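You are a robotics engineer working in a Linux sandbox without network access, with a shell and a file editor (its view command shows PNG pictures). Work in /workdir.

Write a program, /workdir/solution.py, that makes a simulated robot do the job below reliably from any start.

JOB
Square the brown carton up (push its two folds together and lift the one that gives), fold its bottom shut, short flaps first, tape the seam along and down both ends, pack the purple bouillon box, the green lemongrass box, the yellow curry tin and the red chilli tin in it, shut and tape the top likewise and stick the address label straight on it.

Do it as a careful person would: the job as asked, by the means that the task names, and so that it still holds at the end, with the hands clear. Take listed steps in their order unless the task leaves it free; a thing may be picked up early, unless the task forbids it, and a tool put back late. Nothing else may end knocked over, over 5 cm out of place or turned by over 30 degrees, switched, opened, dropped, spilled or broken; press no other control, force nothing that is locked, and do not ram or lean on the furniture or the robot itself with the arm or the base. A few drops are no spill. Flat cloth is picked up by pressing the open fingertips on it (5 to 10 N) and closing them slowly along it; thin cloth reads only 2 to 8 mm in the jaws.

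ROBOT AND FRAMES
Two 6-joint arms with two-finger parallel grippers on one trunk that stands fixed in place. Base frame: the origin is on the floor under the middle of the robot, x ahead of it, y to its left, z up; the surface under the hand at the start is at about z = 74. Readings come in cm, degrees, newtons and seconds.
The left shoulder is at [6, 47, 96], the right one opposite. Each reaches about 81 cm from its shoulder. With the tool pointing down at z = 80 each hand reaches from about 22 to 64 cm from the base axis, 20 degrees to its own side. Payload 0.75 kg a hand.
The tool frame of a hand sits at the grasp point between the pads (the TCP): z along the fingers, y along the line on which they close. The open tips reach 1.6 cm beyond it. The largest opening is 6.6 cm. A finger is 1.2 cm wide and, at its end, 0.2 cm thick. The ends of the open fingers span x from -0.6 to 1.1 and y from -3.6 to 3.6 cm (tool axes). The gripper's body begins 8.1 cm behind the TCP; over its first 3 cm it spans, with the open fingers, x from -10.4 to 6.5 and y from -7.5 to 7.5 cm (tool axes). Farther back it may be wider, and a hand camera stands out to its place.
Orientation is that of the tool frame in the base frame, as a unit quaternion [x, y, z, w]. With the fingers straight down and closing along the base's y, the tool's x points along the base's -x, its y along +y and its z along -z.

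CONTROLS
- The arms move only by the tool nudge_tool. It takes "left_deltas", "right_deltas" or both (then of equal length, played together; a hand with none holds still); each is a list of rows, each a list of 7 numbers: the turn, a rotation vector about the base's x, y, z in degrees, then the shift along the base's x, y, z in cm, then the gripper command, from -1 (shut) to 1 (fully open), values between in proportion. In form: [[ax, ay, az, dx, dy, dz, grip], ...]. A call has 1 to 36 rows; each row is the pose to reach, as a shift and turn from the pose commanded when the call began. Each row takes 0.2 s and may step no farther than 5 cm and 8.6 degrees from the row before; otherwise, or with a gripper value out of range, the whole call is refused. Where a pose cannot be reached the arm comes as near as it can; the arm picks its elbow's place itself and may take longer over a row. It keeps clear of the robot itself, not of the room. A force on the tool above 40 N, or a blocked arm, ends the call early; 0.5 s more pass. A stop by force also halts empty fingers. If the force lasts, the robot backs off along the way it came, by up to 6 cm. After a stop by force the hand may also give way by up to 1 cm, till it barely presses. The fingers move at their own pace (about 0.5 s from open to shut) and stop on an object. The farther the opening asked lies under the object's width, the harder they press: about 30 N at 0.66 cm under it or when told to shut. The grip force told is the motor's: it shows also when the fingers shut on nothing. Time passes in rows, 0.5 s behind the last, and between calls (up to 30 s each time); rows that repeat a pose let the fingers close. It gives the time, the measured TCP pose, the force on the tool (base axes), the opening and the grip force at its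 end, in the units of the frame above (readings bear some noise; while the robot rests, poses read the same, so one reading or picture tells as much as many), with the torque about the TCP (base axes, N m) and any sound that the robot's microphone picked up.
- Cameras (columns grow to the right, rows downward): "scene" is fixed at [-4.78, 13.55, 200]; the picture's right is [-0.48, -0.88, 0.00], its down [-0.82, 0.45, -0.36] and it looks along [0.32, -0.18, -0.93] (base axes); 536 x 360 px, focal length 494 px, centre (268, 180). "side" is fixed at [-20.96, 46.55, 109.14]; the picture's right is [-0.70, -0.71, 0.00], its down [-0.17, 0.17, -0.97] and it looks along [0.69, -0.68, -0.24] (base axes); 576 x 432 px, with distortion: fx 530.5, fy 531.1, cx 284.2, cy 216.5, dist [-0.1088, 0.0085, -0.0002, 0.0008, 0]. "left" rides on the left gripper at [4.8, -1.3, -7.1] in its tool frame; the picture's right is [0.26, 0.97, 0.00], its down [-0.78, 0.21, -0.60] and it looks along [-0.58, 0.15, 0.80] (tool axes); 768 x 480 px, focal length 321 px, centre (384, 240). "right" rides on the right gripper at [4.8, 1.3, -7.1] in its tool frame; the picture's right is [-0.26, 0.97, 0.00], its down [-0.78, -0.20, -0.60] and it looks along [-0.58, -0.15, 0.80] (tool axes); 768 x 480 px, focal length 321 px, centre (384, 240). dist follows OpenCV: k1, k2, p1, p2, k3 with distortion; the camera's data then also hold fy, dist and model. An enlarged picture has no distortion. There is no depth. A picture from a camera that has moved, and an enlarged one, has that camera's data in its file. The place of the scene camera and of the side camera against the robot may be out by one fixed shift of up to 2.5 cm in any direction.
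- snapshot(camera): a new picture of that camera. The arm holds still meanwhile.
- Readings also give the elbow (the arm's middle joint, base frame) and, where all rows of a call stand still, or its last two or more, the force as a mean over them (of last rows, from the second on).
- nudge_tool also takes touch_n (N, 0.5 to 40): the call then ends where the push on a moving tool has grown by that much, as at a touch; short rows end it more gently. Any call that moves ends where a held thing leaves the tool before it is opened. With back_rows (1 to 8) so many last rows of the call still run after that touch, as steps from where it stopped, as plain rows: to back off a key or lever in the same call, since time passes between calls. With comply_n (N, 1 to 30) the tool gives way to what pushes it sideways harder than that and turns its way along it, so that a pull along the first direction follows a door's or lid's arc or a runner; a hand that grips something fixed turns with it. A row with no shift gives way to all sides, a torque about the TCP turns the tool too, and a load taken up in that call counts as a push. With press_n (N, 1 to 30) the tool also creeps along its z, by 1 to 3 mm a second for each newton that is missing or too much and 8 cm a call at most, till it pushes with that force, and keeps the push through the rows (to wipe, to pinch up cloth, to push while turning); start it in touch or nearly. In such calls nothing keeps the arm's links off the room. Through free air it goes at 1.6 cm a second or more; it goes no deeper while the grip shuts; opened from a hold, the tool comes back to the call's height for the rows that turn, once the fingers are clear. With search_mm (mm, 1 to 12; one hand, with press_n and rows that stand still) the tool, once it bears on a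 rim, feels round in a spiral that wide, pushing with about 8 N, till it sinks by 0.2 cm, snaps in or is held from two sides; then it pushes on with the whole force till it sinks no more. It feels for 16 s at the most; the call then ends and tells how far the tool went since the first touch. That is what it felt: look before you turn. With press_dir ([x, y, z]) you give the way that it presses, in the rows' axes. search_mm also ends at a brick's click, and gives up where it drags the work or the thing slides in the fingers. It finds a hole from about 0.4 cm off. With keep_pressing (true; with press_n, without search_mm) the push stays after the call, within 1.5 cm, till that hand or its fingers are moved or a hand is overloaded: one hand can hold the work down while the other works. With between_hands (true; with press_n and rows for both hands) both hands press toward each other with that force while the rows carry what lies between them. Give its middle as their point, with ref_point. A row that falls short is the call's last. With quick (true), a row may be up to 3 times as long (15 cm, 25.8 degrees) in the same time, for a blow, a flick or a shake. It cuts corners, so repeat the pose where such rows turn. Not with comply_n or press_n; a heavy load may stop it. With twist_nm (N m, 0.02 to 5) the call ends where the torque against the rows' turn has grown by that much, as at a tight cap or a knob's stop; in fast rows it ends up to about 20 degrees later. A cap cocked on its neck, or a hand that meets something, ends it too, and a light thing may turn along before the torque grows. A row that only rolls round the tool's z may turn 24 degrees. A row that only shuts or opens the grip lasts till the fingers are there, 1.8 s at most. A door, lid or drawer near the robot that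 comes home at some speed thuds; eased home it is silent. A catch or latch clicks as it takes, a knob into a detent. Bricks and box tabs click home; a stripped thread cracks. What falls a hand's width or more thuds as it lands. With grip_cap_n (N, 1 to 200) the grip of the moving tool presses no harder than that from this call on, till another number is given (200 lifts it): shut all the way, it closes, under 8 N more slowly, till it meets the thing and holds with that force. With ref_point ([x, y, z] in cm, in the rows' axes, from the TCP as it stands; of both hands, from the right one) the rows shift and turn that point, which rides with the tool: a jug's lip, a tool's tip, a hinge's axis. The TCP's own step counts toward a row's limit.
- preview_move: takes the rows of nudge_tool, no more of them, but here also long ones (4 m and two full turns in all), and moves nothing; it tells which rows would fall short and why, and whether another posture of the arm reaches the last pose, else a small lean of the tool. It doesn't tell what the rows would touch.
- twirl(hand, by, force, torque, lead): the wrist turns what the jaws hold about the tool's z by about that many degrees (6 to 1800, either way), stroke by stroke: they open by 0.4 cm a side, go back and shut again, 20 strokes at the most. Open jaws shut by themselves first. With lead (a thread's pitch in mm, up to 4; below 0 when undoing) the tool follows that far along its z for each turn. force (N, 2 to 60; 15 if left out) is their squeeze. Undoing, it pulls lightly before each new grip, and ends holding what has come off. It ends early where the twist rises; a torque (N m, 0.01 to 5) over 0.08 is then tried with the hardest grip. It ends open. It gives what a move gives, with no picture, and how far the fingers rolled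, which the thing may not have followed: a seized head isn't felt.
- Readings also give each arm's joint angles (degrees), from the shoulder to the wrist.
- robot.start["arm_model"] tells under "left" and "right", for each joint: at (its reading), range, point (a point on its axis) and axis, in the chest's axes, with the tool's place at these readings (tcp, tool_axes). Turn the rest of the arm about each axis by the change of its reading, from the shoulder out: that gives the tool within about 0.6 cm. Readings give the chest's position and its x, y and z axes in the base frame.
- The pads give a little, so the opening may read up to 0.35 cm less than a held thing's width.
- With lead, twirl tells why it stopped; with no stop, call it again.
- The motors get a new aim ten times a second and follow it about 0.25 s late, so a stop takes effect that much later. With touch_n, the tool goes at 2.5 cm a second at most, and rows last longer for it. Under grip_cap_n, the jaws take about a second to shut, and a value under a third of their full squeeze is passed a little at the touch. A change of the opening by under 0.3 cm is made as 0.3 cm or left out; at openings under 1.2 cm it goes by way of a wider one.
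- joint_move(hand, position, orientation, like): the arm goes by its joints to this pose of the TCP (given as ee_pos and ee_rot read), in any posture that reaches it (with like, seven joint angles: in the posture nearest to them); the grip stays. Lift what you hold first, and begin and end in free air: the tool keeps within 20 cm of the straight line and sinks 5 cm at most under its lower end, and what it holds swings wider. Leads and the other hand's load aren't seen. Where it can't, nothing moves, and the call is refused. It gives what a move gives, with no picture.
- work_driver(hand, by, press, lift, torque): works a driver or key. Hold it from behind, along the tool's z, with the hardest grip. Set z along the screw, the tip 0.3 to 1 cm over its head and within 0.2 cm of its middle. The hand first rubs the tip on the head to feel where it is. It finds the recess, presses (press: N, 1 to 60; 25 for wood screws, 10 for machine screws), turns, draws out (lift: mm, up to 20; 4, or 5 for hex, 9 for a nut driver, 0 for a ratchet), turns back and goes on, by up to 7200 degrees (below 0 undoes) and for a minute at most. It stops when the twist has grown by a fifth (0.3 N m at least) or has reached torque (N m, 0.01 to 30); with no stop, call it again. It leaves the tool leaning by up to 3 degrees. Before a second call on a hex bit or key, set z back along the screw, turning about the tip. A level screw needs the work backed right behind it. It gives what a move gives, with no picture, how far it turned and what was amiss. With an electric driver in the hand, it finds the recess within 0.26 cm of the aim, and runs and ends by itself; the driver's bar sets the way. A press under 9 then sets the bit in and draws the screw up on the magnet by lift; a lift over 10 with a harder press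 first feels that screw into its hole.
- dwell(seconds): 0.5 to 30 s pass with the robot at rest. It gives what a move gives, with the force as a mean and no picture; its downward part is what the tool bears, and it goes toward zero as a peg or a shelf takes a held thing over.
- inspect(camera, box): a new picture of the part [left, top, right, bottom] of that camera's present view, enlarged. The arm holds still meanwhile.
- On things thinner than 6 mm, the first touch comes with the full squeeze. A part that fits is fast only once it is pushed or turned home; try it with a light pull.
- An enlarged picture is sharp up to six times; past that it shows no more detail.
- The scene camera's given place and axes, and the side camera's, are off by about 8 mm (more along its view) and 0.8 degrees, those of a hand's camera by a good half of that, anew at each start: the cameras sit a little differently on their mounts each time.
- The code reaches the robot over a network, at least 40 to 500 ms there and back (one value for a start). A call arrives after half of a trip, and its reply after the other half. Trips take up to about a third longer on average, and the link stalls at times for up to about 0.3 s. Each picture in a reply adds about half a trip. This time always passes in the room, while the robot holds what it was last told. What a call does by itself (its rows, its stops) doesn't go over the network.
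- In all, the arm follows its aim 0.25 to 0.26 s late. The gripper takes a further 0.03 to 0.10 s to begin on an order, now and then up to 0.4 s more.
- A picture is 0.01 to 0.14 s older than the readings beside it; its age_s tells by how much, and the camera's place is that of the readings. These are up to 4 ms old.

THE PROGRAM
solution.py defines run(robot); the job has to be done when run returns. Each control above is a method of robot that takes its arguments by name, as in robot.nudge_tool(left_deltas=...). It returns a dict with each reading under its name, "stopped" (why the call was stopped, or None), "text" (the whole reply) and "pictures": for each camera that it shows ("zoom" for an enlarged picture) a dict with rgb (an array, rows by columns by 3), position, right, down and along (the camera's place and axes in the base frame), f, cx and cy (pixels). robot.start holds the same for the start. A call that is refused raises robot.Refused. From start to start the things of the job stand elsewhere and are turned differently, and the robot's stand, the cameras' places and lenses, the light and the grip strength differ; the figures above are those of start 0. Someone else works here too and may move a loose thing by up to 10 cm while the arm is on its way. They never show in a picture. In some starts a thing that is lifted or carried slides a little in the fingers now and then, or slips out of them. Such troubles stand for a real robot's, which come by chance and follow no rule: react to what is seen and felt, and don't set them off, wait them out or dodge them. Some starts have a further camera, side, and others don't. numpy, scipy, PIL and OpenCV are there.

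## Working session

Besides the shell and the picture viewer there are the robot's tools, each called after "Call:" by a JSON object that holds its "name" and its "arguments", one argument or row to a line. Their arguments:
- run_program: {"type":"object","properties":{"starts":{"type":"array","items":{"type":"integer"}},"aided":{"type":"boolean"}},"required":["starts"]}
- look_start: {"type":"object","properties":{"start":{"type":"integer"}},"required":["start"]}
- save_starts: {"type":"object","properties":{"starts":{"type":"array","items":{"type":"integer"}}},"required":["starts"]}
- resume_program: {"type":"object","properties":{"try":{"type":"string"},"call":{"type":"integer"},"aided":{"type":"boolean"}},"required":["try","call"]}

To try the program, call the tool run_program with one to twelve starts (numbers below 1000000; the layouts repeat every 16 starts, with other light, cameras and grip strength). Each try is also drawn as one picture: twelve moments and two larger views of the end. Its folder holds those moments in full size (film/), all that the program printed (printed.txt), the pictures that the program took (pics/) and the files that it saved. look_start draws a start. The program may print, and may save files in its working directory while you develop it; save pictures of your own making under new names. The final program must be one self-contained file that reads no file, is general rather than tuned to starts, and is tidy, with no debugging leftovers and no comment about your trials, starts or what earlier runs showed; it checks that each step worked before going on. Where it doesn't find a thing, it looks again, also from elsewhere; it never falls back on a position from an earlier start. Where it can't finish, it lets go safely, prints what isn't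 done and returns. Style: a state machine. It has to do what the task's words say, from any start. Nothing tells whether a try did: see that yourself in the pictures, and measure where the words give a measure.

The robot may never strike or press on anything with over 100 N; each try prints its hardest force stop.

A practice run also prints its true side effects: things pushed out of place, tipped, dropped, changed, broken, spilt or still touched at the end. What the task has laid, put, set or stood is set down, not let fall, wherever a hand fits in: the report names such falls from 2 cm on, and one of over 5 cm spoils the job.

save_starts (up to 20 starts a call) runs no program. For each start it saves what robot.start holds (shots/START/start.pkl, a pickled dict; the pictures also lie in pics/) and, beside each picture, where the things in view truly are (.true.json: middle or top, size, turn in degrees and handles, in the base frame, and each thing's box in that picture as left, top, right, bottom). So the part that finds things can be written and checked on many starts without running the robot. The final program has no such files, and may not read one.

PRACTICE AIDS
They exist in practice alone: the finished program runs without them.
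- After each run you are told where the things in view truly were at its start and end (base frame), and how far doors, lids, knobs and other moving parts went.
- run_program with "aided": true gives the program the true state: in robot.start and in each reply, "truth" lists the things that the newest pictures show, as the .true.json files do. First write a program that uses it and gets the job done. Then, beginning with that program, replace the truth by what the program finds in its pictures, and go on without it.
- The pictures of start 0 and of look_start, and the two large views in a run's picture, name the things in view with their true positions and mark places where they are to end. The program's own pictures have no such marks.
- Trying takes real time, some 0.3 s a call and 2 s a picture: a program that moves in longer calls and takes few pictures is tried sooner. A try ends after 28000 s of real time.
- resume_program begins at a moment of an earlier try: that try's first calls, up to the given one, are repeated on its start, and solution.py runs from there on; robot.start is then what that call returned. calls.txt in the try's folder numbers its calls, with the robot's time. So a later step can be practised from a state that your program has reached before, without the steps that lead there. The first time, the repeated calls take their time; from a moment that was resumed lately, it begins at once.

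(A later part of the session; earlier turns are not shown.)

```bash
cd /workdir && cat src/p5_bench.py src/p4_things.py
```

```text
# ----------------------------------------------------------------- the bench

class Bench:
    """What is known of the table: finds the things and moves the goods about."""

    def __init__(self, robot):
        self.hands = Hands(robot)
        self.eyes = Eyes(self.hands)
        self.left, self.right = self.hands.arms
        self.goods, self.flat, self.gun, self.label = new_things()
        self.packed, self.box = [], None
        self.edge, self.border, self.work = None, None, None
        self.put_back = None

    @property
    def loose(self):
        return [good for good in self.goods if good not in self.packed]

    def note(self, thing):
        self.hands.obstacles[thing.name] = thing.blocks()

    def park(self, *arms):
        for arm in arms:
            if np.abs(arm.reading - PARKED).max() > 5:
                arm.travel(PARKED + arm.offset)

    def peek(self, arm, target, sides):
        """A hand camera's picture of a point, from one of the offsets in sides."""
        poses = [arm.look_pose(target + side, target, heading(a) + Z / 5) for side in sides for a in range(0, 360, 30)]
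        poses = [T for T in poses if self.hands.allows(arm, [T], room=3)]
        if not poses:
            raise Trouble('no place to look from')
        arm.goto([arm.choose(poses, lambda T: [T])])
        return self.eyes.hand(arm)

    def views(self, region, arms):
        """Pictures of a region: from the scene camera, again with the free arms out of its way, then from their cameras."""
        yield self.eyes.scene()
        self.park(*arms)
        yield self.eyes.scene()
        x0, x1, y0, y1 = region
        for y in np.interp((0.5, 0.2, 0.8), (0, 1), (y0, y1)):
            target = V((x0 + x1) / 2, y, TABLE)
            arm = min(arms, key=lambda arm: norm(arm.shoulder - target))
            yield self.peek(arm, target, [unit((arm.shoulder - target) * (1, 1, 0)) * d + Z * 38 for d in (10, 18, 26)])
            self.park(arm)

    def confirm(self, thing, view, place):
        """Measure a thing that a picture suggests at a place."""
        if place is None:
            return False
        close = view if view.arm else self.eyes.scene(at(thing.posed(place), thing.solids))
        if thing.fit([close], place, 1.0):
            self.note(thing)
            return True
        return False

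    def locate(self, things, arms):
        missing = list(things)
        for view in self.views(np.array([t.region for t in things]).mean(0), arms):
            missing = [t for t in missing if not self.confirm(t, view, t.seek(view))]
            if not missing:
                return
        raise Trouble('did not find the ' + ' and the '.join(t.name for t in missing))

    def sight(self, thing, arm):
        """A last look with the hand that is about to take a thing."""
        expected, views = thing.place, [self.eyes.hand(arm)]
        if not (thing.fit(views, expected, 0.6, 10) or thing.fit(views + [self.eyes.scene(thing.points)], expected, 0.6, 10)):
            raise Trouble(f'the {thing.name} is not where it was')
        self.note(thing)

    def see_box(self, *arms, needed=True):
        """Fit the carton to the scene camera's picture and to those of the given hands; gives the pictures."""
        views = [self.eyes.scene(self.box.points)] + [self.eyes.hand(arm) for arm in arms]
        found = self.box.fit(views, 0.68 if needed else 0.58)
        if needed and not (found or self.box.fit([self.eyes.scene()] + views, 0.55, wide=True)):
            raise Trouble('the carton does not look as it should')
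        self.note(self.box)
        return views

    # Moving the goods

    def grasps(self, good, arm, place, kinds, blocks=None):
        """The grasps (tool poses in the thing's frame) by which an arm can take a good at a place."""
        for kind in kinds:
            for side in good.sides(20):
                K = good.grasp(side, *kind)
                if self.can_hold(good, arm, on_table(*place) @ K, blocks):
                    yield K

    def can_hold(self, good, arm, T, blocks=None):
        return self.hands.allows(arm, [shifted(T, Z * 6), T], blocks or self.hands.blocks([good.name]), good.width + 1.7)

    def packing_grasps(self, good, place, blocks=None):
        return self.grasps(good, self.right, place, [(30, 0), (18, 0)] if good.round else [(8, 0.7), (0, 2), (14, 0)], blocks)

    def moving_grasps(self, good, arm, place, blocks=None):
        kinds = [(15, 0), (30, 0), (-15, 0), (-28, 0)] if good.round else [(0, 0), (15, 0), (0, 2), (28, 1), (-15, 0), (0, 0, 14), (0, 0, -14)]
        return self.grasps(good, arm, place, kinds, blocks)

    def packable(self, good, place, blocks=None):
        return next(self.packing_grasps(good, place, blocks), None) is not None

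    def later_blocks(self):
        """What will stand on the table, apart from the goods, while the carton is packed."""
        box = Box(self.work + Y, 90, True)
        box.flaps[[FRONT, BACK]] = -28
        return box.blocks() + self.gun.blocks() + self.label.blocks()

    def gettable(self, good, place):
        blocks = self.later_blocks()
        return self.packable(good, place, blocks) or next(self.moving_grasps(good, self.left, place, blocks), None) is not None

    def free_places(self, good, keep_clear):
        """Places on the table with room for a good, the nearest first."""
        blocks, places = self.hands.blocks([good.name]), []
        for x in np.arange(self.edge + 2.5, 60, 1.5):
            for y in np.arange(-30, 22, 1.5):
                for yaw in [0] if good.round else range(0, 180, 15):
                    hull = at(on_table(x, y, yaw), good.hull[good.hull[:, 2] == 0] + Z)
                    if hull[:, 0].min() > self.edge - 0.5 and hull[:, 0].max() < 62 and hull[:, 1].max() < self.border:
                        room = min(distance(blocks, hull).min(), distance(keep_clear, hull).min() + 1.2)
                        if room > 1.5:
                            places.append((norm(good.place[:2] - (x, y)) - 2.5 * min(room, 4), x, y, yaw))
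        return [V(*place[1:]) for place in sorted(places)]

    def plan_move(self, good, keep_clear, suits):
        """Arm, grasp and goal for moving a good to a place that suits, or None."""
        grasps = [(arm, K) for arm in self.hands.arms for K in self.moving_grasps(good, arm, good.place)]
        places = self.free_places(good, keep_clear) if grasps else []
        for spare, place in [(spare, place) for spare in (0.7, 0.2) for place in places]:
            if all(suits(place + spare * d) for d in (Y, X, -Y, -X, 0)):
                for arm, K in grasps:
                    for yaw in good.sides(40):
                        if self.can_hold(good, arm, on_table(*place + (0, 0, yaw)) @ K):
                            return arm, K, place + (0, 0, yaw)
        return None

    def take(self, good, arm, K):
        other = self.left if arm is self.right else self.right
        self.park(other)
        arm.grip(min(OPEN, good.width + 1.7), hold=0)
        arm.goto([shifted(good.pose @ K, Z * 6), good.pose @ K])
        arm.move(shifted(good.pose @ K, Z * 4.5))
        self.sight(good, arm)
        T = good.pose @ K
        arm.move(shifted(T, Z * 4))
        arm.settle(shifted(T, Z * 4))
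        arm.shift(-Z * 2.4, cm=1.0, loaded=True)
        if arm.pose[2, 3] - T[2, 3] > 2.25:
            raise Trouble(f'a finger has landed on the {good.name}')
        arm.shift(-Z * 1.6, cm=1.0, loaded=True)
        arm.grip(0, hold=3, grip_cap_n=22 if good.round else 12)
        if abs(arm.width - good.width) > 0.8:
            raise Trouble(f'missed the {good.name}')
        K = inv(good.pose) @ arm.pose
        arm.held, origin = at(inv(K), good.hull), good.place
        self.put_back = lambda: self.set_down(good, arm, K, origin)
        del self.hands.obstacles[good.name]
        arm.shift(Z * 6, cm=2, carrying=True)

    def check_grip(self, good, arm):
        if abs(arm.width - good.width) > 0.8:
            self.put_back = None
            raise Trouble(f'lost the {good.name}')

    def release(self, good, arm):
        self.put_back, arm.held = None, np.zeros((0, 3))
        arm.grip(min(OPEN, good.width + 1.0), grip_cap_n=200)

    def set_down(self, good, arm, K, place):
        self.check_grip(good, arm)
        T = on_table(*place) @ K
        arm.goto([shifted(T, Z * 6), T])
        self.check_grip(good, arm)
        arm.move([shifted(T, Z * 1.5), shifted(T, Z * 0.7), T], cm=1.5, loaded=True, carrying=True)
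        self.release(good, arm)
        good.place = place
        self.note(good)
        arm.shift(Z * 7, loaded=True)

    def move_good(self, good, arm, K, place):
        self.take(good, arm, K)
        self.set_down(good, arm, K, place)
        self.park(arm)

    def move_aside(self, good, keep_clear):
        """Take a good out of the way, to a place from which it can be packed later."""
        later = self.later_blocks() + self.hands.blocks([good.name, 'carton'])
        plan = good is self.loose[0] and self.plan_move(good, keep_clear, lambda place: self.packable(good, place, later))
        plan = plan or self.plan_move(good, keep_clear, lambda place: self.gettable(good, place))
        if plan:
            self.move_good(good, *plan)
        return bool(plan)

    def bring_in_reach(self, good):
        """Move a good to where the right hand can take it, after moving one that blocks this."""
        keep_clear, suits = self.box.blocks(), lambda place: self.packable(good, place)
        plan = self.plan_move(good, keep_clear, suits)
        if plan:
            return self.move_good(good, *plan)
        for other in self.loose[1:]:
            del self.hands.obstacles[other.name]
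            plan = self.plan_move(good, keep_clear, suits)
            self.note(other)
            wanted = plan and [block(on_table(*place), (-7.5, 7.5), (-6, 6), (0, 5)) for place in (plan[2], good.place)]
            if plan and self.move_aside(other, keep_clear + wanted):
                return None
        raise Trouble(f'no way to get at the {good.name}')


# -------------------------------------------------------------------- things

BOARD, FLAP = 0.35, 7.55
FRONT, RIGHT, BACK, LEFT = range(4)
CUBE = grid((0, 1), (0, 1), (0, 1))
ROLLER, HANDLE = V(14.15, -5.05, 0), V(-4.8, -1.8, 0)
GUN_LEVEL = 2.9


def carton_solids(square, upper, lower):
    """Walls and flaps in the front wall's frame: x along it, y from the upper flaps to the lower ones, z inward.
    square is the angle between the walls; a flap's angle is 0 when open and 90 when shut."""
    across, corner, out = V(cosd(square), 0, sind(square)), V(-11, 0, BOARD / 2), []
    for k, (d, length) in enumerate(((X, 22), (across, 15), (-X, 22), (-across, 15))):
        outward, half = V(d[2], 0, -d[0]), (5.1, 4.72)[k % 2]
        out.append(corner - Y * half + CUBE @ np.array([d * length, Y * 2 * half, outward * BOARD]))
        for end, a in ((-Y, upper[k]), (Y, lower[k])):
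            along, face = end * cosd(a) - outward * sind(a), outward * cosd(a) + end * sind(a)
            hinge = corner + end * half + (outward - face) * BOARD / 2 + d * BOARD
            out.append(hinge + CUBE @ np.array([d * (length - 2 * BOARD), along * FLAP, face * BOARD]))
        corner = corner + d * length
    return np.array(out)


def alike(*solids):
    """The solids with equally many corners."""
    return np.array([np.resize(S, (max(map(len, solids)), 3)) for S in solids])


FLAT_CARTON = carton_solids(2, [0] * 4, [0] * 4) + Z * BOARD / 2
GUN_RED = alike(drum(3.7, 0.9, 3.7, (2.4, 2.6)), grid((-15.3, -2.4), (-2.85, -0.75), (-1.5, 1.5)))
GUN_TAPE = alike(drum(3.7, 0.9, 5.42, (-2.4, 2.4)), drum(*ROLLER[:2], 1.25, (-2.4, 2.4)))


class Thing:
    """Something rigid that lies on the table. place is its x, y and yaw, once it has been seen.
    extents are the blocks that it takes up; region and yaws tell where it is sought."""

    def __init__(self, name, colour, solids, extents, region, yaws, around=None):
        self.name, self.colour, self.solids, self.extents = name, colour, solids, extents
        self.region, self.yaws, self.around, self.place, self.level = region, yaws, around, None, 0.0

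    def posed(self, place):
        return shifted(on_table(*place), Z * self.level)

    @property
    def pose(self):
        return self.posed(self.place)

    @property
    def points(self):
        return at(self.pose, self.solids).reshape(-1, 3)

    def blocks(self, place=None):
        return [block(self.posed(self.place if place is None else place), *extent) for extent in self.extents]

    def fit(self, views, place, spread=0.8, reach=12):
        """Refine a place; tells whether the thing is there."""
        spread = spread, spread, 5 * spread if len(self.yaws) > 1 else 1e-3
        fit = Fit(views, self.colour, lambda x: at(self.posed(x), self.solids), place, spread, reach)
        found = fit.share > 0.55 and fit.count > 14 and np.trace(fit.cov[:2, :2]) < 0.06
        if found:
            self.place = fit.x
        return found

    def seek(self, view, region=None):
        """The likeliest place in a picture, or None."""
        top = TABLE + self.level + self.solids[0][:, 2].max() - 0.3
        score, *place = search(view, self.colour, self.solids, top, region or self.region, self.yaws, self.around)
        return V(*place) if score > 0.3 else None


class Good(Thing):
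    """One of the things to pack; row is its side of the carton."""

    def __init__(self, name, colour, size, row):
        length, self.width, self.height = size
        self.row, self.round, r = row, length == self.width, self.width / 2
        extent = (-length / 2, length / 2), (-r, r), (0, self.height)
        if self.round:
            solids = alike(drum(0, 0, r - 0.3, (self.height - 0.05, self.height)), drum(0, 0, r - 0.12, (0, self.height - 0.9)))
            self.hull = drum(0, 0, r, extent[2])
        else:
            solids, self.hull = alike(grid(*extent)), grid(*extent, 4)
        super().__init__(name, colour, solids, [extent + (r * self.round,)], (18, 68, -34, 36), [0] if self.round else range(0, 180, 6))

    def grasp(self, side, lean, off=0.0, roll=0.0):
        """Tool pose in the thing's frame; the hand leans toward the given side, where its camera is, and rolls across it."""
        return pose(turn(Z, side)) @ tip_pose(turn(X, roll) @ aim(tilt(-X, lean), X), V(off, roll / 70, self.height - 2.5 + abs(roll) / 25))

    def sides(self, step):
        return range(0, 360, step if self.round else 180)


def new_things():
    """The goods in the order of packing, the flat carton, the tape gun and the label on its feeder."""
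    goods = [Good('purple bouillon box', 'purple', (9.8, 5.0, 3.2), 1), Good('green lemongrass box', 'green', (11.0, 4.4, 3.4), -1),
             Good('yellow curry tin', 'yellow', (5.2, 5.2, 3.8), 1), Good('red chilli tin', 'red', (4.6, 4.6, 3.6), -1)]
    flat = Thing('carton', 'card', FLAT_CARTON, [((-11.4, 26.4), (-12.7, 12.7), (0, 1.4))], (22, 62, -36, 10), range(-150, -28, 4))
    gun = Thing('tape gun', 'red', GUN_RED + Z * GUN_LEVEL,
                [((-15.4, -2), (-3, -0.6), (0, 4.6)), ((-1.8, 9.2), (-4.6, 6.4), (0, 6), 5.5), ((-3, 15.4), (-6.3, -1), (0, 5.5))],
                (26, 72, -68, -20), range(-80, 81, 4))
    paper, feeder = ((-5.7, 5.7), (-3.8, 3.8), (7.48, 7.52)), ((-3.4, 8.5), (-6, 6), (0, 7.5))
    label = Thing('address label', 'paper', alike(grid(*paper)), [paper, feeder], (42, 70, -4, 32), range(-50, 51, 4), [grid(*feeder)])
    return goods, flat, gun, label


class Box:
    """The erected carton, which stands on its open flaps or, once upright, on its taped bottom.
    state holds its x, y and yaw, the angle between its walls and the angles of its upper and lower flaps.
    Its frame lies on the table under its middle, with x along the seam to the right and y to the back."""

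    def __init__(self, place, square, upright):
        self.name, self.upright, self.level = 'carton', upright, 5.25 if upright else 12.6
        self.state = np.r_[place, square, [0] * 4, [90 * upright] * 4].astype(float)
        self.top = self.level + 5.1 + BOARD

    @property
    def pose(self):
        return on_table(*self.state[:3])

    @property
    def flaps(self):
        return self.state[4:8]

    def solids(self, state):
        T = on_table(*state[:3]) @ pose(np.column_stack([X, -Z, Y]), Z * self.level - 7.5 * heading(state[3]) - Y * BOARD / 2)
        return at(T, carton_solids(state[3], state[4:8], state[8:]))

    @property
    def points(self):
        return self.solids(self.state).reshape(-1, 3)

    def blocks(self):
        """The space within the walls, up to the highest flap, and the upper flaps."""
        x = 11 + BOARD + 7.5 * abs(cosd(self.state[3]))
        return [block(self.pose, (-x, x), (-7.5 - BOARD, 7.5 + BOARD), (0, self.points[:, 2].max() - TABLE))] + self.shell()[1::2]

    def shell(self):
        """The walls and the upper flaps as obstacles."""
        out = []
        for k, half in enumerate((11, 7.5, 11, 7.5)):
            out += [block(self.hinge(k), (-half, half), (-BOARD, 0), (-10, 0)),
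                    block(self.hinge(k) @ pose(turn(X, -self.flaps[k])), (-half, half), (-BOARD, 0), (0, FLAP))]
        return out

    def hinge(self, k):
        """Frame in the middle of an upper flap's crease: y inward, z up."""
        across = heading(self.state[3])
        middle, inward = ((-7.5 * across, Y), (11 * X, np.cross(Z, across)), (7.5 * across, -Y), (-11 * X, np.cross(across, Z)))[k]
        return self.pose @ pose(np.column_stack([np.cross(inward, Z), inward, Z]), middle + Z * (self.level + (5.1, 4.72)[k % 2]))

    def short_flap_angle(self, k, views):
        """The angle at which a short flap's free edge lies on the sharpest change of shade in the pictures."""
        def contrast(view, a):
            edge = at(self.hinge(k), [on_flap(a, FLAP, -BOARD / 2, x) for x in range(-6, 7)])
            uv = view.pixel(edge)
            d = unit(uv[-1] - uv[0])[::-1] * (1, -1) * 0.55 * view.f / view.local(edge)[:, 2:]
            free = ((uv > 20) & (uv < view.size - 20)).all(1) & (sample(view.dark, uv + d) + sample(view.dark, uv - d) < 1.2)
            if free.sum() < 4:
                return 0.05
            return sum(abs(np.median((sample(x, uv + d) - sample(x, uv - d))[free])) for x in (np.log(view.light), view.chroma))
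        return max(range(-10, 108, 3), key=lambda a: sum(np.sqrt(contrast(view, a)) for view in views))

    def fit(self, views, least, wide=False):
        """Refine the state by the carton's silhouette, of which at least that share must be found; wide looks far around."""
        state = self.state.copy()
        vary = lambda i, values: likeliest(views, 'card', self.solids, [state + np.eye(12)[i] * (x - state[i]) for x in values])
        for span in (12, 6, 3) if wide else ():
            for i, scale in ((0, 1), (1, 1), (2, 5), (0, 1), (1, 1), (2, 5)):
                state = vary(i, state[i] + scale * np.linspace(-span, span, 13))
        fit = Fit(views, 'card', self.solids, state, [1, 1, 4, 2.5] + [6] * 4 + [0.5 if self.upright else 5] * 4, 24, 3.0)
        found = fit.share > least and fit.count > 50
        if found:
            self.state = fit.x
        return found


def on_flap(a, r, off=0.0, x=0.0):
    """In a hinge's frame: the point r from the crease and off above the outer face of a flap at the angle a."""
    return V(x, r * sind(a) - (BOARD + off) * cosd(a), r * cosd(a) + (BOARD + off) * sind(a))


def flap_pinch(a, camera, lean=0.0, r=5.3, x=0.0):
    """Tool pose round a flap, with the camera toward x (1) or -x (-1) and the hand leaning that way."""
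    return tip_pose(turn(X, -a) @ aim(tilt(-camera * X, lean), camera * X), on_flap(a, r, -BOARD / 2, x))


def fingertip(p, camera, out, lean=0.0, width=OPEN):
    """Tool pose with the inner fingertip at p, the hand tilted out over the wall."""
    R = aim(tilt(Y, out) * cosd(lean) - camera * X * sind(lean), camera * X)
    return tip_pose(R, p, np.sign(R[1, 1]) * (width / 2 + 0.1))


def give(a, most):
    """How far arm and carton yield while a flap is pushed through the angle a."""
    return Y * most * np.clip(a / 25, 0, 1) * max(0, cosd(a)) * (1 + a / 150)


def tuck(camera, first, out):
    """Rows of angle, tool pose and opening that push a short flap round and squeeze it to its wall."""
    rows = []
    for a in np.r_[np.arange(first, 90, 7.5), np.linspace(90, 161, 10)]:
        p = on_flap(a, np.interp(a, (90, 161), (5.6, 4.7)), 0.1, -1.5 * camera) + give(a, 1.0)
        t = np.interp(a, (0, 80, 161), (out, 22, 17))
        width = OPEN if a < 100 else min(OPEN, (p[1] + 0.3) / cosd(t))
        rows.append((a, fingertip(p, camera, t, np.interp(a, (50, 100), (0, 12)), width), width))
    return rows


def gun_pose(x, z, lean):
    """The hanging gun in the frame of the carton's top: its roller at x and z, its handle leaning to the left."""
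    along = tilt(X, lean)
    R = np.column_stack([along, np.cross(-Y, along), -Y])
    return pose(R, V(x, 0, z) - R @ ROLLER)
```

```bash
cd /workdir && cat src/p2_arms.py; cat src/p1_geometry.py | grep -n "^def \|^[A-Z]"
```

```text
# ---------------------------------------------------------------------- arms

LIMITS = np.array([[-175, 175], [-104, 70], [24, 178], [-175, 175], [-105, 126], [-175, 175]], float)
UPPER_ARM, FOREARM, HAND = np.hypot(6, 30), 30.0, 20.0
ELBOW_KINK = np.degrees(np.arctan2(6, 30))
TOOL_AXES = np.column_stack([-Z, Y, X])
PARKED = V(-40, -25, 120, 0, 50, 0)
FURNITURE = [block(np.eye(4), (-50, 150), (-150, 150), (0, TABLE)),
             block(np.eye(4), (-30, 19), (-150, 150), (0, 85)),
             block(np.eye(4), (19, 150), (-150, -56), (0, 83)),
             block(np.eye(4), (19, 150), (36, 150), (0, 83))]


def hand_points(sign, width):
    """Points on the fingers, their rail, the wrist, the camera and its counterpart (tool frame)."""
    fingers = [(sx * (0.55 + 0.33 * d if d < 7 else 2.0), sy * (width / 2 + y), TIP - d)
               for d in (0, 1.5, 3, 4.5, 6.4, 8.5) for sx in (1, -1) for sy in (1, -1)
               for y in (0.07 * max(0, d - 1.5), min(2.6, 0.2 + 0.37 * d))]
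    return np.vstack([fingers, grid((-3, 2.7), (-7.5, 7.5), (-11, -8.1), 4), grid((-3.5, 2), (-2.5, 2.5), (-22, -11), 3),
                      grid((4.3, 6.5), (-1.3 * sign - 1.2, -1.3 * sign + 1.2), (-9.5, -7)),
                      grid((-11.5, -5), (-2.3, 2.3), (-14, -9), 3)])


class Arm:
    """One arm. All of its poses and joint angles are true ones: the readings plus the calibrated offsets."""

    def __init__(self, hands, side):
        self.hands, self.side, self.sign = hands, side, 1 if side == 'left' else -1
        self.shoulder = V(6, 47 * self.sign, 96)
        self.base = [block(pose(p=self.shoulder), (-11, 11), (-11, 11), (-30, 14), 11)]
        self.offset = np.zeros(6)
        self.shapes = [hand_points(self.sign, w) for w in range(8)]
        self.held = np.zeros((0, 3))
        self.jaws = OPEN
        # Per big joint: the way it last ran, its sag and dead band, and the doubt about those two.
        self.way = np.zeros(3)
        self.slack = np.array([[0, 0.12], [-0.5, 0.65], [-0.2, 0.38]])
        self.doubt = np.array([np.diag(d) for d in ((0.05, 0.005), (0.2, 0.05), (0.2, 0.03))])

    def read(self, reply):
        self.reading = np.delete(V(*reply[self.side + '_joint angles']), 2)
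        self.read_pose = pose(Rotation.from_quat(reply[self.side + '_ee_rot']).as_matrix(), reply[self.side + '_ee_pos'])
        self.force = V(*reply[self.side + '_wrist_force'])
        self.moment = V(*reply[self.side + '_moment']) * 100
        self.width = reply[self.side + '_grip_width']

    def resume(self):
        """Take the present pose as the commanded one, as the robot does after a stop."""
        self.command, self.goal, self.way = self.read_pose, self.pose, np.zeros(3)

    @property
    def q(self):
        return self.reading + self.offset

    @property
    def pose(self):
        return self.correction(self.reading, self.offset) @ self.read_pose

    @property
    def tip(self):
        return at(self.pose, (0, 0, TIP))

    @property
    def lag(self):
        return self.goal[:3, 3] - self.pose[:3, 3]

    def correction(self, reading, offset):
        return self.forward(reading + offset) @ inv(self.forward(reading))

    def chain(self, q):
        """Tool pose, elbow and wrist."""
        R = turn(Z, -self.sign * q[0]) @ turn(Y, q[1])
        elbow = self.shoulder + R @ V(6, 0, 30)
        R = R @ turn(Y, q[2] - 90)
        wrist = elbow + R[:, 0] * FOREARM
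        R = R @ turn(X, -self.sign * q[3]) @ turn(Y, q[4]) @ turn(X, -self.sign * q[5])
        return pose(R @ TOOL_AXES, wrist + R[:, 0] * HAND), elbow, wrist

    def forward(self, q):
        return self.chain(q)[0]

    def postures(self, T):
        """Both wrist postures for a pose; out of reach the elbow lies beyond its limit."""
        w = T[:3, 3] - HAND * T[:3, 2] - self.shoulder
        d = np.clip(norm(w), 5, UPPER_ARM + FOREARM - 0.02)
        corner = lambda a, b, c: np.degrees(np.arccos((a * a + b * b - c * c) / (2 * a * b)))
        q1 = bearing((w[2], np.hypot(w[0], w[1]))) - corner(UPPER_ARM, d, FOREARM) - ELBOW_KINK
        q2 = 180 - corner(UPPER_ARM, FOREARM, d) + ELBOW_KINK
        R = (turn(Z, bearing(w)) @ turn(Y, q1 + q2 - 90)).T @ T[:3, :3] @ TOOL_AXES.T
        bend = np.degrees(np.arccos(np.clip(R[0, 0], -1, 1)))
        return [V(-self.sign * bearing(w), q1, q2, -self.sign * bearing((-f * R[2, 0], f * R[1, 0])), f * bend,
                  -self.sign * bearing((f * R[0, 2], f * R[0, 1]))) for f in (1, -1)]

    def margin(self, q):
        """Degrees to the nearest joint limit or to the straight wrist."""
        q = q - self.offset
        return min((q - LIMITS[:, 0]).min(), (LIMITS[:, 1] - q).min(), abs(q[4]) - 6)

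    def track(self, poses, q):
        """The joint angles that carry on from q through the poses."""
        out = []
        for T in poses:
            q = q + min((wrap(p - q) for p in self.postures(T)), key=lambda d: np.abs(d).sum())
            out.append(q)
        return out

    def plan(self, path):
        """The margin and the first joint angles of the best posture for a path."""
        poses = dense(path)
        ways = [(min(map(self.margin, self.track(poses, q))), q) for q in self.postures(path[0])]
        return max(ways, key=lambda w: min(w[0], 10) - np.abs(w[1] - self.q).sum() / 200)

    def choose(self, options, path_of):
        """Of several options the one whose path is followed best."""
        def worth(option):
            path = path_of(option)
            margin, q = self.plan(path)
            room = distance(FURNITURE[1:], np.vstack([at(T, self.shapes[-1]) for T in path])).min()
            return min(margin, 12) + 4 * min(room - 1, 0) - np.abs(q - self.q).sum() / 100
        return max(options, key=worth)

    def look_pose(self, eye, target, up):
        """The tool pose that sets the camera at eye, looking at target."""
        R = aim(target - eye, up) @ aim(V(-0.58, 0.15 * self.sign, 0.8), X).T
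        return pose(R, eye - R @ V(4.8, -1.3 * self.sign, -7.1))

    def body(self, q, width=None):
        """Points on the arm and on what it holds, and their radii."""
        T, elbow, wrist = self.chain(q)
        t = np.linspace(0, 1, 8)[:, None]
        links = np.vstack([wrist + t * (elbow - wrist), wrist + t[:3] * (T[:3, 3] - wrist), elbow + t[:5] * (self.shoulder - elbow)])
        hand = np.vstack([self.shapes[int(np.clip(round(self.width if width is None else width), 0, 7))], self.held])
        return np.vstack([at(T, hand), links]), np.r_[np.zeros(len(hand)), np.full(len(links), 3.5)]

    def lead(self, path):
        """Commands that carry the joints through their dead band onto the wanted poses."""
        track, out = self.track([self.goal] + path, self.q), []
        for before, q in zip(track, track[1:]):
            self.way = np.clip(self.way + (q - before)[:3] / 0.08, -1, 1)
            T = self.forward(q - self.offset + np.r_[self.slack[:, 0] + self.slack[:, 1] * self.way, 0, 0, 0])
            last = out[-1] if out else self.command
            out.append(blend(last, T, 1 / max(1, *gap(last, T) / (4.9, 8.4))))
        return out

    def learn(self, before):
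        """Update sag and dead band from where a free move came to rest."""
        now = self.postures(self.read_pose)[0]
        miss = self.postures(self.command)[0] - now
        for j in range(3):
            h = V(1, self.way[j])
            error = miss[j] - h @ self.slack[j]
            if abs(h[1]) == 1 and (self.reading[j] - before[j]) * h[1] > 0.3 and abs(error) < 1.2:
                P = self.doubt[j] + np.diag([0.02, 0.0005])
                gain = P @ h / (h @ P @ h + 0.04)
                self.slack[j] += gain * error
                self.doubt[j] = P - np.outer(gain, h @ P)

    def play(self, path, jaws, **how):
        self.hands.play({self: path}, {self: jaws}, **how)

    def move(self, path, jaws=None, **how):
        self.hands.move({self: path}, {} if jaws is None else {self: jaws}, **how)

    def shift(self, d, **how):
        self.move(shifted(self.goal, d), **how)

    def grip(self, jaws, hold=1, **how):
        self.move(self.goal, jaws, hold=hold, loaded=True, **how)

    def settle(self, T, times=2):
        """Correct the goal until the hand truly stands at T."""
        for _ in range(times):
            error = T[:3, 3] - self.pose[:3, 3]
            if norm(error) > 0.12:
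                self.shift(0.8 * error, loaded=True)

    def feel(self, d, most, step=0.35):
        """Step along d until the hand stays behind; gives its pose at the touch."""
        behind = np.clip(self.lag @ d, -0.2, 0.2)
        for _ in range(int(most / step) + 1):
            last = self.pose[:3, 3]
            self.shift(d * step, loaded=True)
            if (self.pose[:3, 3] - last) @ d < step / 2 and (self.lag @ d - behind > 0.45 or -self.force @ d > 11):
                return self.pose
        raise Trouble('felt nothing where a surface should be')

    def swing(self, q, splits=2):
        """Go to a posture by the joints."""
        T, like = self.forward(q - self.offset), np.insert(q - self.offset, 2, 0)
        try:
            reply = self.hands.call('joint_move', hand=self.side, position=T[:3, 3].tolist(), like=like.tolist(),
                                    orientation=Rotation.from_matrix(T[:3, :3]).as_quat().tolist())
        except self.hands.robot.Refused:
            if not splits:
                raise Trouble('the arm found no way') from None
            for x in ((self.q + q) / 2, q):
                self.swing(x, splits - 1)
            return
        self.resume()
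        self.doubt[:, 0, 0] += (0.02, 0.4, 0.2)
        if reply['stopped']:
            raise Trouble(reply['stopped'])
        self.command = T

    def travel(self, q):
        for x in self.hands.route(self, q):
            self.swing(x)

    def goto(self, path):
        """Go to the first pose of a path, clear of everything, in a posture that can follow the rest."""
        margin, q = self.plan(path)
        if margin < 0:
            raise Trouble(f'out of the {self.side} arm\'s reach')
        self.travel(q)


class Hands:
    """Both arms, and the obstacles that they keep clear of."""

    def __init__(self, robot):
        self.robot, self.obstacles, self.rng = robot, {}, np.random.default_rng(1)
        self.arms = self.left, self.right = Arm(self, 'left'), Arm(self, 'right')
        for arm in self.arms:
            arm.read(robot.start)
            arm.resume()

    def call(self, name, **args):
        reply = getattr(self.robot, name)(**args)
        for arm in self.arms:
            if arm.side + '_ee_pos' in reply:
                arm.read(reply)
        return reply

    def play(self, paths, jaws=None, loaded=False, carrying=False, **options):
        """One row per pose. loaded: the hands bear on something. carrying: losing a held thing is trouble."""
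        n = max(map(len, paths.values()))
        padded = lambda rows: (list(rows) + [rows[-1]] * n)[:n]
        paths = {arm: padded(path) for arm, path in paths.items()}
        jaws = {arm: padded(np.atleast_1d((jaws or {}).get(arm, arm.jaws))) for arm in paths}
        first, restarts, heard = 0, 0, ''
        while first < n:
            last, rows, before = min(n, first + 36), {}, {arm: arm.reading for arm in paths}
            for arm, path in paths.items():
                C, led = arm.command, arm.lead(path[first:last])
                rows[arm.side + '_deltas'] = [
                    np.r_[rotvec(T[:3, :3] @ C[:3, :3].T), T[:3, 3] - C[:3, 3], np.clip(2 * w / OPEN - 1, -1, 1)].tolist()
                    for T, w in zip(led, jaws[arm][first:last])]
                arm.command, arm.goal, arm.jaws = led[-1], path[last - 1], jaws[arm][last - 1]
            reply = self.call('nudge_tool', **rows, **options)
            stopped, heard = reply['stopped'], heard + str(reply.get('heard'))
            for arm in paths:
                if stopped or 'short' in reply['text']:
                    arm.resume()
                elif not loaded:
                    arm.learn(before[arm])
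            if stopped:
                if carrying or 'held thing' not in stopped:
                    raise Trouble(stopped)
                restarts += 1
                if restarts > 2:
                    break
                last = min(range(first, last), key=lambda i: sum(gap(paths[arm][i], arm.pose) @ (1, 0.25) for arm in paths))
            first = last
        self.heard = heard

    def move(self, goals, jaws=None, cm=3.0, deg=6.5, hold=1, **how):
        """Straight through each hand's waypoints, all hands in step."""
        goals = {arm: [arm.goal] + (g if isinstance(g, list) else [g]) for arm, g in goals.items()}
        for arm in jaws or {}:
            goals.setdefault(arm, [arm.goal, arm.goal])
        paths = {arm: [] for arm in goals}
        for i in range(max(map(len, goals.values())) - 1):
            legs = {arm: (g[min(i, len(g) - 1)], g[min(i + 1, len(g) - 1)]) for arm, g in goals.items()}
            n = max(steps_between(A, B, cm, deg) for A, B in legs.values())
            for arm, (A, B) in legs.items():
                paths[arm] += [blend(A, B, (k + 1) / n) for k in range(n)]
        self.play({arm: path + path[-1:] * hold for arm, path in paths.items()}, jaws, **how)

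    def blocks(self, skip=()):
        return [b for name, blocks in self.obstacles.items() if name not in skip for b in blocks]

    def room(self, arm, q, blocks=None, width=None):
        """Clearance of a posture from the furniture, the arm's own base and the blocks (by default all things)."""
        points, radii = arm.body(q, width)
        things = FURNITURE + (self.blocks() if blocks is None else blocks)
        return min((distance(things, points) - radii).min(), distance(arm.base, points[radii == 0]).min())

    def allows(self, arm, path, blocks=None, width=None, room=0.35):
        """Whether an arm can follow a path and has room at its waypoints."""
        if max(norm(T[:3, 3] - HAND * T[:3, 2] - arm.shoulder) for T in path) > UPPER_ARM + FOREARM - 1:
            return False
        margin, q = arm.plan(path)
        return margin > 4 and all(self.room(arm, x, blocks, width) > room for x in arm.track(path, q))

    def route(self, arm, b, want=3.0):
        """Joint waypoints to the posture b that keep clear of everything, the other arm included."""
        other = self.left if arm is self.right else self.right
        peer, peer_radii = (x[::2] for x in other.body(other.q))
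        a, rng = arm.q, self.rng

        def room(q):
            points, radii = arm.body(q)
            apart = np.linalg.norm(points[::2, None] - peer, axis=2) - radii[::2, None] - peer_radii
            return min(self.room(arm, q), apart.min() - 2)

        def clear(p, q, room_p, room_q):
            A, B = arm.forward(p)[:3, 3], arm.forward(q)[:3, 3]
            n = int(np.abs((q - p) * (1, 1, 1, 0.4, 0.5, 0.3)).max() / 3) + 2
            for t in sorted(np.arange(1, n) / n, key=lambda t: abs(t - 0.5)):
                x = p + (q - p) * t
                P = arm.forward(x)[:3, 3]
                if P[2] < min(A[2], B[2]) - 4 or norm(P - A - (B - A) * t) > 16:
                    return False
                if room(x) < min(want, room_p - 0.3 + 8 * t, room_q - 0.3 + 8 * (1 - t)):
                    return False
            return True

        ends = room(a), room(b)
        if clear(a, b, *ends):
            return [b]
        trees = [[a]], [[b]]
        for k in range(500):
            x = a + (b - a) * rng.uniform() + rng.normal(0, (14, 12, 14, 20, 20, 20)) * (0.5 + k / 150) - (8, 12, 0, 0, 0, 0)
            if arm.margin(x) < 4 or x[2] < 55 or room(x) < want + 0.5:
                continue
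            links = []
            for tree, end in zip(trees, ends):
                near = sorted(tree[1:], key=lambda way: np.abs(way[-1] - x).sum())[:3]
                links.append(next((way for way in tree[:1] + near if clear(way[-1], x, end if len(way) == 1 else 9, 9)), None))
            if all(links):
                return links[0][1:] + [x] + links[1][::-1]
            for tree, way in zip(trees, links):
                if way:
                    tree.append(way + [x])
        raise Trouble(f'no free way for the {arm.side} arm')
3:Lengths are in cm and angles in degrees; a pose is a 4 x 4 matrix in the base frame.
4:The job is a state machine (class Job). It first calibrates both arms and the scene
11:X, Y, Z = np.eye(3)
12:TABLE = 74.0
13:TIP = 1.6
14:OPEN = 6.6
23:def V(*values):
27:def norm(v):
31:def unit(v):
35:def sind(a):
39:def cosd(a):
43:def wrap(a):
47:def heading(a):
51:def bearing(v):
55:def tilt(toward, a):
60:def turn(axis, a):
66:def spin(v):
70:def rotvec(R):
74:def aim(z, x):
81:def pose(R=np.eye(3), p=(0, 0, 0)):
87:def on_table(x, y, yaw):
91:def place_of(T):
95:def tip_pose(R, p, side=0.0):
100:def nudged(x, pivot):
106:def inv(T):
110:def at(T, p):
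114:def shifted(T, d):
118:def blend(A, B, t):
122:def gap(A, B):
128:def steps_between(A, B, cm, deg):
132:def dense(poses, cm=3.0, deg=8.0):
140:def grid(x, y, z, n=2):
145:def drum(x, y, radius, z):
150:def block(T, x, y, z, rounding=0.0):
156:def distance(blocks, points):
```

```bash
cd /workdir && cat src/p3_vision.py
```

```text
# -------------------------------------------------------------------- vision

# Colours in the plane of log(R/G) and log(G/B): direction, spread and full strength.
HUES = dict(card=(58, 20, 0.38), tape=(62, 12, 0.8), yellow=(80, 11, 0.9), green=(125, 25, 0.45),
            red=(8, 20, 0.8), purple=(-64, 28, 0.35))


def table_white(rgb):
    """The colour of the grey table top: the commonest bright tone that is nearly neutral."""
    p = cv2.blur(rgb, (3, 3))[::3, ::3].reshape(-1, 3) + 1.0
    p = p[p.mean(1) >= np.median(p.mean(1))]
    chroma, middle, white = np.log(p[:, :2] / p[:, 1:]), np.zeros(2), np.median(p, 0)
    for radius in (0.35, 0.2, 0.1, 0.06):
        near = np.linalg.norm(chroma - middle, axis=1) < radius
        if near.sum() > 20:
            middle, white = np.median(chroma[near], 0), np.median(p[near], 0)
    return white


def sample(image, uv):
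    flat = uv.astype(np.float32).reshape(len(uv), -1, 2)
    return cv2.remap(image, flat[..., 0], flat[..., 1], cv2.INTER_LINEAR).reshape(uv.shape[:-1])


class View:
    """A picture and its camera; colours are taken relative to the table."""

    def __init__(self, picture, white):
        self.rgb, self.f, self.centre = picture['rgb'], picture['f'], V(picture['cx'], picture['cy']) - 0.5
        self.camera = pose(np.column_stack([picture[k] for k in ('right', 'down', 'along')]), picture['position'])
        self.size = V(*self.rgb.shape[1::-1])
        p = (cv2.GaussianBlur(self.rgb.astype(np.float32), (0, 0), 0.7) / white + 0.03).astype(np.float32)
        a, b = np.log(p[..., 0] / p[..., 1]), np.log(p[..., 1] / p[..., 2])
        self.light, self.hue, self.chroma = p.mean(2), np.degrees(np.arctan2(b, a)), np.hypot(a, b)
        self.dark = self.shade(0.45)

    def shade(self, level):
        return ((self.light < level) & (self.chroma < 0.15) | (self.light < 0.09)).astype(np.float32)

    def hidden(self, colour):
        """Where the dark robot may hide a colour; small things have deep shadows that must not count."""
        return self.dark * 0 if colour == 'paper' else self.dark if colour == 'card' else self.shade(0.22)

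    def tint(self, colour):
        """How strongly each pixel shows a colour, from 0 to 1."""
        if colour == 'paper':
            return np.clip((self.light - 0.45) / 0.7, 0, 1) * (self.chroma < 0.2)
        hue, spread, full = HUES[colour]
        strength = np.clip(self.chroma / full * 2 - 1.2, 0, 0.8) / 0.8 if colour == 'tape' else np.clip(self.chroma / full, 0, 1)
        tint = strength * np.clip(2 - np.abs(wrap(self.hue - hue)) / spread, 0, 1)
        return cv2.morphologyEx(tint, cv2.MORPH_CLOSE, np.ones((5, 5), np.uint8)) if colour in ('purple', 'green') else tint

    def local(self, points):
        return at(inv(self.camera), points)

    def flat(self, points):
        return self.centre + self.f * points[..., :2] / np.maximum(points[..., 2:], 1e-3)

    def pixel(self, points):
        return self.flat(self.local(points))

    def shows(self, points):
        """Which points lie in the picture with no dark part of the robot on them."""
        uv = self.pixel(points)
        return ((uv > 2) & (uv < self.size - 3)).all(-1) & (sample(self.dark, uv) < 0.3)

    def outlines(self, solids):
        """Per convex solid (camera frame): its outline's pixels, and its corners as blends of the solid's."""
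        out = {}
        for k, P in enumerate(solids):
            front, eye = P[:, 2] > 0.5, np.eye(len(P))
            W = [eye[i] for i in np.flatnonzero(front)]
            W += [eye[i] + (eye[j] - eye[i]) * (P[i, 2] - 0.5) / (P[i, 2] - P[j, 2])
                  for i in np.flatnonzero(front) for j in np.flatnonzero(~front)]
            if len(W) > 2:
                uv = self.flat(np.array(W) @ P)
                order = cv2.convexHull(uv.astype(np.float32), returnPoints=False)[:, 0]
                out[k] = uv[order], np.array(W)[order]
        return out

    def rim(self, solids):
        """Points on the solids' common silhouette: solid, blend of its corners, pixel, outward normal, pixels per mm."""
        cover, rows = np.zeros(self.light.shape, np.uint8), []
        for k, (uv, W) in self.outlines(solids).items():
            cv2.fillConvexPoly(cover, np.round(uv * 8).astype(np.int32), 1, cv2.LINE_8, 3)
            depth = W @ solids[k][:, 2]
            for i in range(len(uv)):
                a, d = uv[i - 1], uv[i] - uv[i - 1] + 1e-9
                ends = np.sort([(4 - a) / d, (self.size - 5 - a) / d], axis=0)
                lo, hi = max(0, *ends[0]), min(1, *ends[1])
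                n = int(norm(d) * (hi - lo) / max(3, 0.4 * self.f / max(depth[i - 1], depth[i], 12)) + 0.5)
                if n > 0:
                    t = (lo + (hi - lo) * (np.arange(n) + 0.5) / n)[:, None]
                    near = (1 - t) / depth[i - 1] + t / depth[i]
                    s = t / depth[i] / near
                    rows.append((np.full(n, k), W[i - 1] * (1 - s) + W[i] * s, a + t * d,
                                 np.tile(unit([d[1], -d[0]]), (n, 1)), 0.1 * self.f * near[:, 0]))
        if not rows:
            return None
        which, W, uv, normal, scale = map(np.concatenate, zip(*rows))
        across = np.maximum(scale, 1)[:, None, None] * normal[:, None] * V(2, 4.5, -2.5)[:, None]
        inside = sample(cover.astype(np.float32), uv[:, None] + across)
        keep = (inside[:, :2].max(1) < 0.3) & (inside[:, 2] > 0.5) & (scale < 8)
        return [x[keep] for x in (which, W, uv, normal, scale)] if keep.any() else None


def find_edges(tint, dark, uv, step, reach):
    """After how many steps outward the colour ends, whether it does so against a free background,
    and whether the starting point is hidden."""
    w, rows = max(3, reach // 5), np.arange(len(uv))
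    line = uv[:, None] + step[:, None] * np.arange(-reach - w - 1, reach + w + 2)[:, None]
    dark = sample(dark, line)
    colour, shade = (np.cumsum(np.pad(x, ((0, 0), (1, 0))), axis=1) for x in (sample(tint, line), dark))
    drop = (2 * colour[:, w:-w] - colour[:, :-2 * w] - colour[:, 2 * w:]) / w
    blocked = shade[:, 2 * w:] - shade[:, w:-w] > 0.4 * w
    offset = np.arange(drop.shape[1]) - reach - 1.5
    i = np.argmax((drop * ~blocked * np.exp(-0.5 * (offset / reach) ** 2))[:, 1:-1], axis=1) + 1
    a, b, c = drop[rows, i - 1], drop[rows, i], drop[rows, i + 1]
    good = (b > 0.33) & (b >= a) & (b >= c) & ~blocked[rows, i] & (dark[rows, i + 2 * w] < 0.5)
    return offset[i] + 0.5 * (a - c) / np.minimum(a - 2 * b + c, -1e-3), good, dark[:, reach + w - 2:reach + w + 6].max(1) > 0.5


class Fit:
    """Fits the silhouette of model(x), a list of convex solids, to a colour in some views.

    spread holds the prior deviations, or the covariance, of x; reach is how far the rim is sought, in mm.
    share is the part of the visible rim that was found, count the number of its points."""

    def __init__(self, views, colour, model, start, spread, reach, tolerance=2.5):
        start, spread = np.array(start, float), np.asarray(spread, float)
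        self.x, self.cov = start.copy(), spread if spread.ndim == 2 else np.diag(spread ** 2)
        self.share, self.count, prior = 0.0, 0, np.linalg.inv(self.cov)
        images = [(view, view.tint(colour), view.hidden(colour)) for view in views]
        reaches = [reach] + [int(max(5, reach * 0.62 ** k)) for k in range(int(np.log(max(reach, 5) / 5) / 0.478) + 3)]
        for reach in reaches:
            variants = [np.array(model(self.x + d)) for d in np.vstack([0 * start, 0.01 * np.eye(len(start))])]
            parts = [p for p in (self.measure(*image, variants, reach) for image in images) if p]
            if not parts:
                self.share, self.count = 0.0, 0
                return
            J, found, good, hidden = map(np.concatenate, zip(*parts))
            step = np.zeros(len(start))
            for scale in (1.0, 0.6, 0.4, 0.3):
                weight = good / (1 + ((found - J @ step) / (scale * reach)) ** 2) ** 2 / max(2.0, reach / 3) ** 2
                self.cov = np.linalg.inv(J.T * weight @ J + prior)
                step = self.cov @ (J.T * weight @ found + prior @ (start - self.x))
            self.x += step
            hit = good & (np.abs(found - J @ step) < tolerance)
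            self.count, self.share = int(hit.sum()), hit.sum() / max(1, (hit | ~hidden).sum())

    @staticmethod
    def measure(view, tint, dark, variants, reach):
        """Per rim point: its motion with each parameter and its distance to the edge (mm), and find_edges' flags."""
        rim = view.rim(view.local(variants[0]))
        if rim is None:
            return None
        which, W, uv, normal, scale = rim
        stride = np.maximum(scale, 0.9)
        found, good, hidden = find_edges(tint, dark, uv, normal * stride[:, None], reach)
        across = np.array([np.sum(view.pixel(np.einsum('nk,nkj->nj', W, S[which])) * normal, 1) for S in variants])
        return ((across[1:] - across[0]) / 0.01 / scale).T, found * stride / scale, good, hidden


def search(view, colour, solids, level, region, yaws, around=None):
    """Slide the solids' footprint over a level; gives its best contrast, x, y and yaw in the region (x0, x1, y0, y1)."""
    k = 3.0
    r = int(k * (max(np.linalg.norm(S[:, :2], axis=1).max() for S in list(solids) + (around or [])) + 2))
    xs, ys = (np.arange(lo * k - r, hi * k + r) / k for lo, hi in (region[:2], region[2:]))
    image = sample(view.tint(colour), view.pixel(np.stack(np.meshgrid(xs, ys, [level]), -1)[:, :, 0]))

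    def footprint(shapes, yaw):
        mask = np.zeros((2 * r + 1, 2 * r + 1), np.uint8)
        for S in shapes:
            cv2.fillConvexPoly(mask, cv2.convexHull(np.round((S @ turn(Z, yaw).T)[:, :2] * k + r).astype(np.int32)), 1)
        return mask

    best = []
    for yaw in yaws:
        inside = footprint(solids, yaw)
        ring = (footprint(around, yaw) if around else cv2.dilate(inside, cv2.getStructuringElement(cv2.MORPH_ELLIPSE, (11, 11)))) & (1 - inside)
        score = cv2.matchTemplate(image, (inside / inside.sum() - ring / ring.sum()).astype(np.float32), cv2.TM_CCORR)
        row, column = np.unravel_index(score.argmax(), score.shape)
        best.append((float(score.max()), xs[column + r], ys[row + r], yaw))
    return max(best)


def likeliest(views, colour, model, options):
    """The option whose silhouette covers the most of a colour and the least of anything else."""
    images = [((view.tint(colour) - 0.45) * (1 - view.hidden(colour)))[::2, ::2] for view in views]

    def score(x):
        solids, total = model(x), 0.0
        for view, evidence in zip(views, images):
            cover = np.zeros(evidence.shape, np.uint8)
            for uv, _ in view.outlines(view.local(solids)).values():
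                cv2.fillConvexPoly(cover, np.round(uv * 4).astype(np.int32), 1, cv2.LINE_8, 3)
            total += float(np.sum(evidence * cover))
        return total
    return max(options, key=score)


def coverage(view, points, aside):
    """The share of the points that are browner or glossier than the card on both sides; None if too few are visible."""
    seen = points[view.shows(points) & view.shows(points + aside) & view.shows(points - aside)]
    if len(seen) < 0.7 * len(points):
        return None
    more = lambda image: np.minimum(*[sample(image, view.pixel(seen)) - sample(image, view.pixel(seen + d)) for d in (aside, -aside)])
    return float(np.mean((more(view.chroma) > 0.08) | (more(np.log(view.light)) > 0.2)))


class Eyes:
    """The cameras. errors holds what calibration finds: the scene camera's shift and turn, then for each arm
    its joint offsets and its camera's shift and turn on the mount, then the flat carton's x, y and yaw."""

    def __init__(self, hands):
        self.hands, pictures = hands, hands.robot.start['pictures']
        self.white = {name: table_white(pictures[name]['rgb']) for name in ('scene', 'left', 'right')}
        self.forget()
        self.overview = self.view(pictures['scene'])

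    def forget(self):
        self.errors = np.zeros(33)
        self.doubt = np.diag(np.r_[[1.8] * 3, [0.6] * 3, ([2.0] * 6 + [0.3, 0.3, 0.5] + [0.4] * 3) * 2, 5, 5, 5] ** 2)

    def true_camera(self, view, errors):
        if view.arm is None:
            return nudged(errors, view.given[:3, 3]) @ view.given
        own = errors[6:18] if view.arm.side == 'left' else errors[18:30]
        return view.arm.correction(view.reading, own[:6]) @ view.given @ nudged(own[6:], np.zeros(3))

    def view(self, picture, arm=None):
        view = View(picture, self.white[arm.side if arm else 'scene'])
        view.given, view.arm, view.reading = view.camera, arm, arm and arm.reading
        view.camera = self.true_camera(view, self.errors)
        return view

    def hand(self, arm):
        return self.view(self.hands.call('snapshot', camera=arm.side)['pictures'][arm.side], arm)

    def scene(self, points=None, border=5.0):
        """The scene camera's picture, enlarged on the points if there are any."""
        if points is None:
            return self.view(self.hands.call('snapshot', camera='scene')['pictures']['scene'])
        whole, points = self.overview, np.reshape(points, (-1, 3))
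        uv, pad = whole.pixel(points), border * whole.f / whole.local(points)[:, 2].min()
        half = whole.size * np.clip(((np.ptp(uv, axis=0) / 2 + pad) / whole.size).max(), 1 / 12, 0.5)
        middle = np.clip((uv.min(0) + uv.max(0)) / 2, half, whole.size - half)
        box = [int(round(c)) for c in np.r_[middle - half, middle + half]]
        return self.view(self.hands.call('inspect', camera='scene', box=box)['pictures']['zoom'])

    def calibrate(self, view, solids):
        """Refine the errors from one more picture of the flat carton; tells whether it fitted."""
        def model(x):
            camera = nudged(x[33:], view.camera[:3, 3]) @ self.true_camera(view, x)
            return at(view.camera @ inv(camera) @ on_table(*x[30:33]), solids)
        view.camera = self.true_camera(view, self.errors)
        doubt = np.diag(np.r_[np.zeros(33), [0.08] * 3, [0.15] * 3] ** 2)
        doubt[:33, :33] = self.doubt
        unsure = view.arm is None or np.trace(self.doubt[6:12, 6:12] if view.arm.side == 'left' else self.doubt[18:24, 18:24]) > 12
        fit = Fit([view], 'card', model, np.r_[self.errors, np.zeros(6)], doubt, 70 if unsure else 25)
        if fit.share < 0.7 or fit.count < 60:
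            return False
        self.errors, self.doubt = fit.x[:33], fit.cov[:33, :33]
        self.overview.camera = self.true_camera(self.overview, self.errors)
        for arm, offset in zip(self.hands.arms, (self.errors[6:12], self.errors[18:24])):
            arm.offset = offset
            arm.goal = arm.pose
        return True
```

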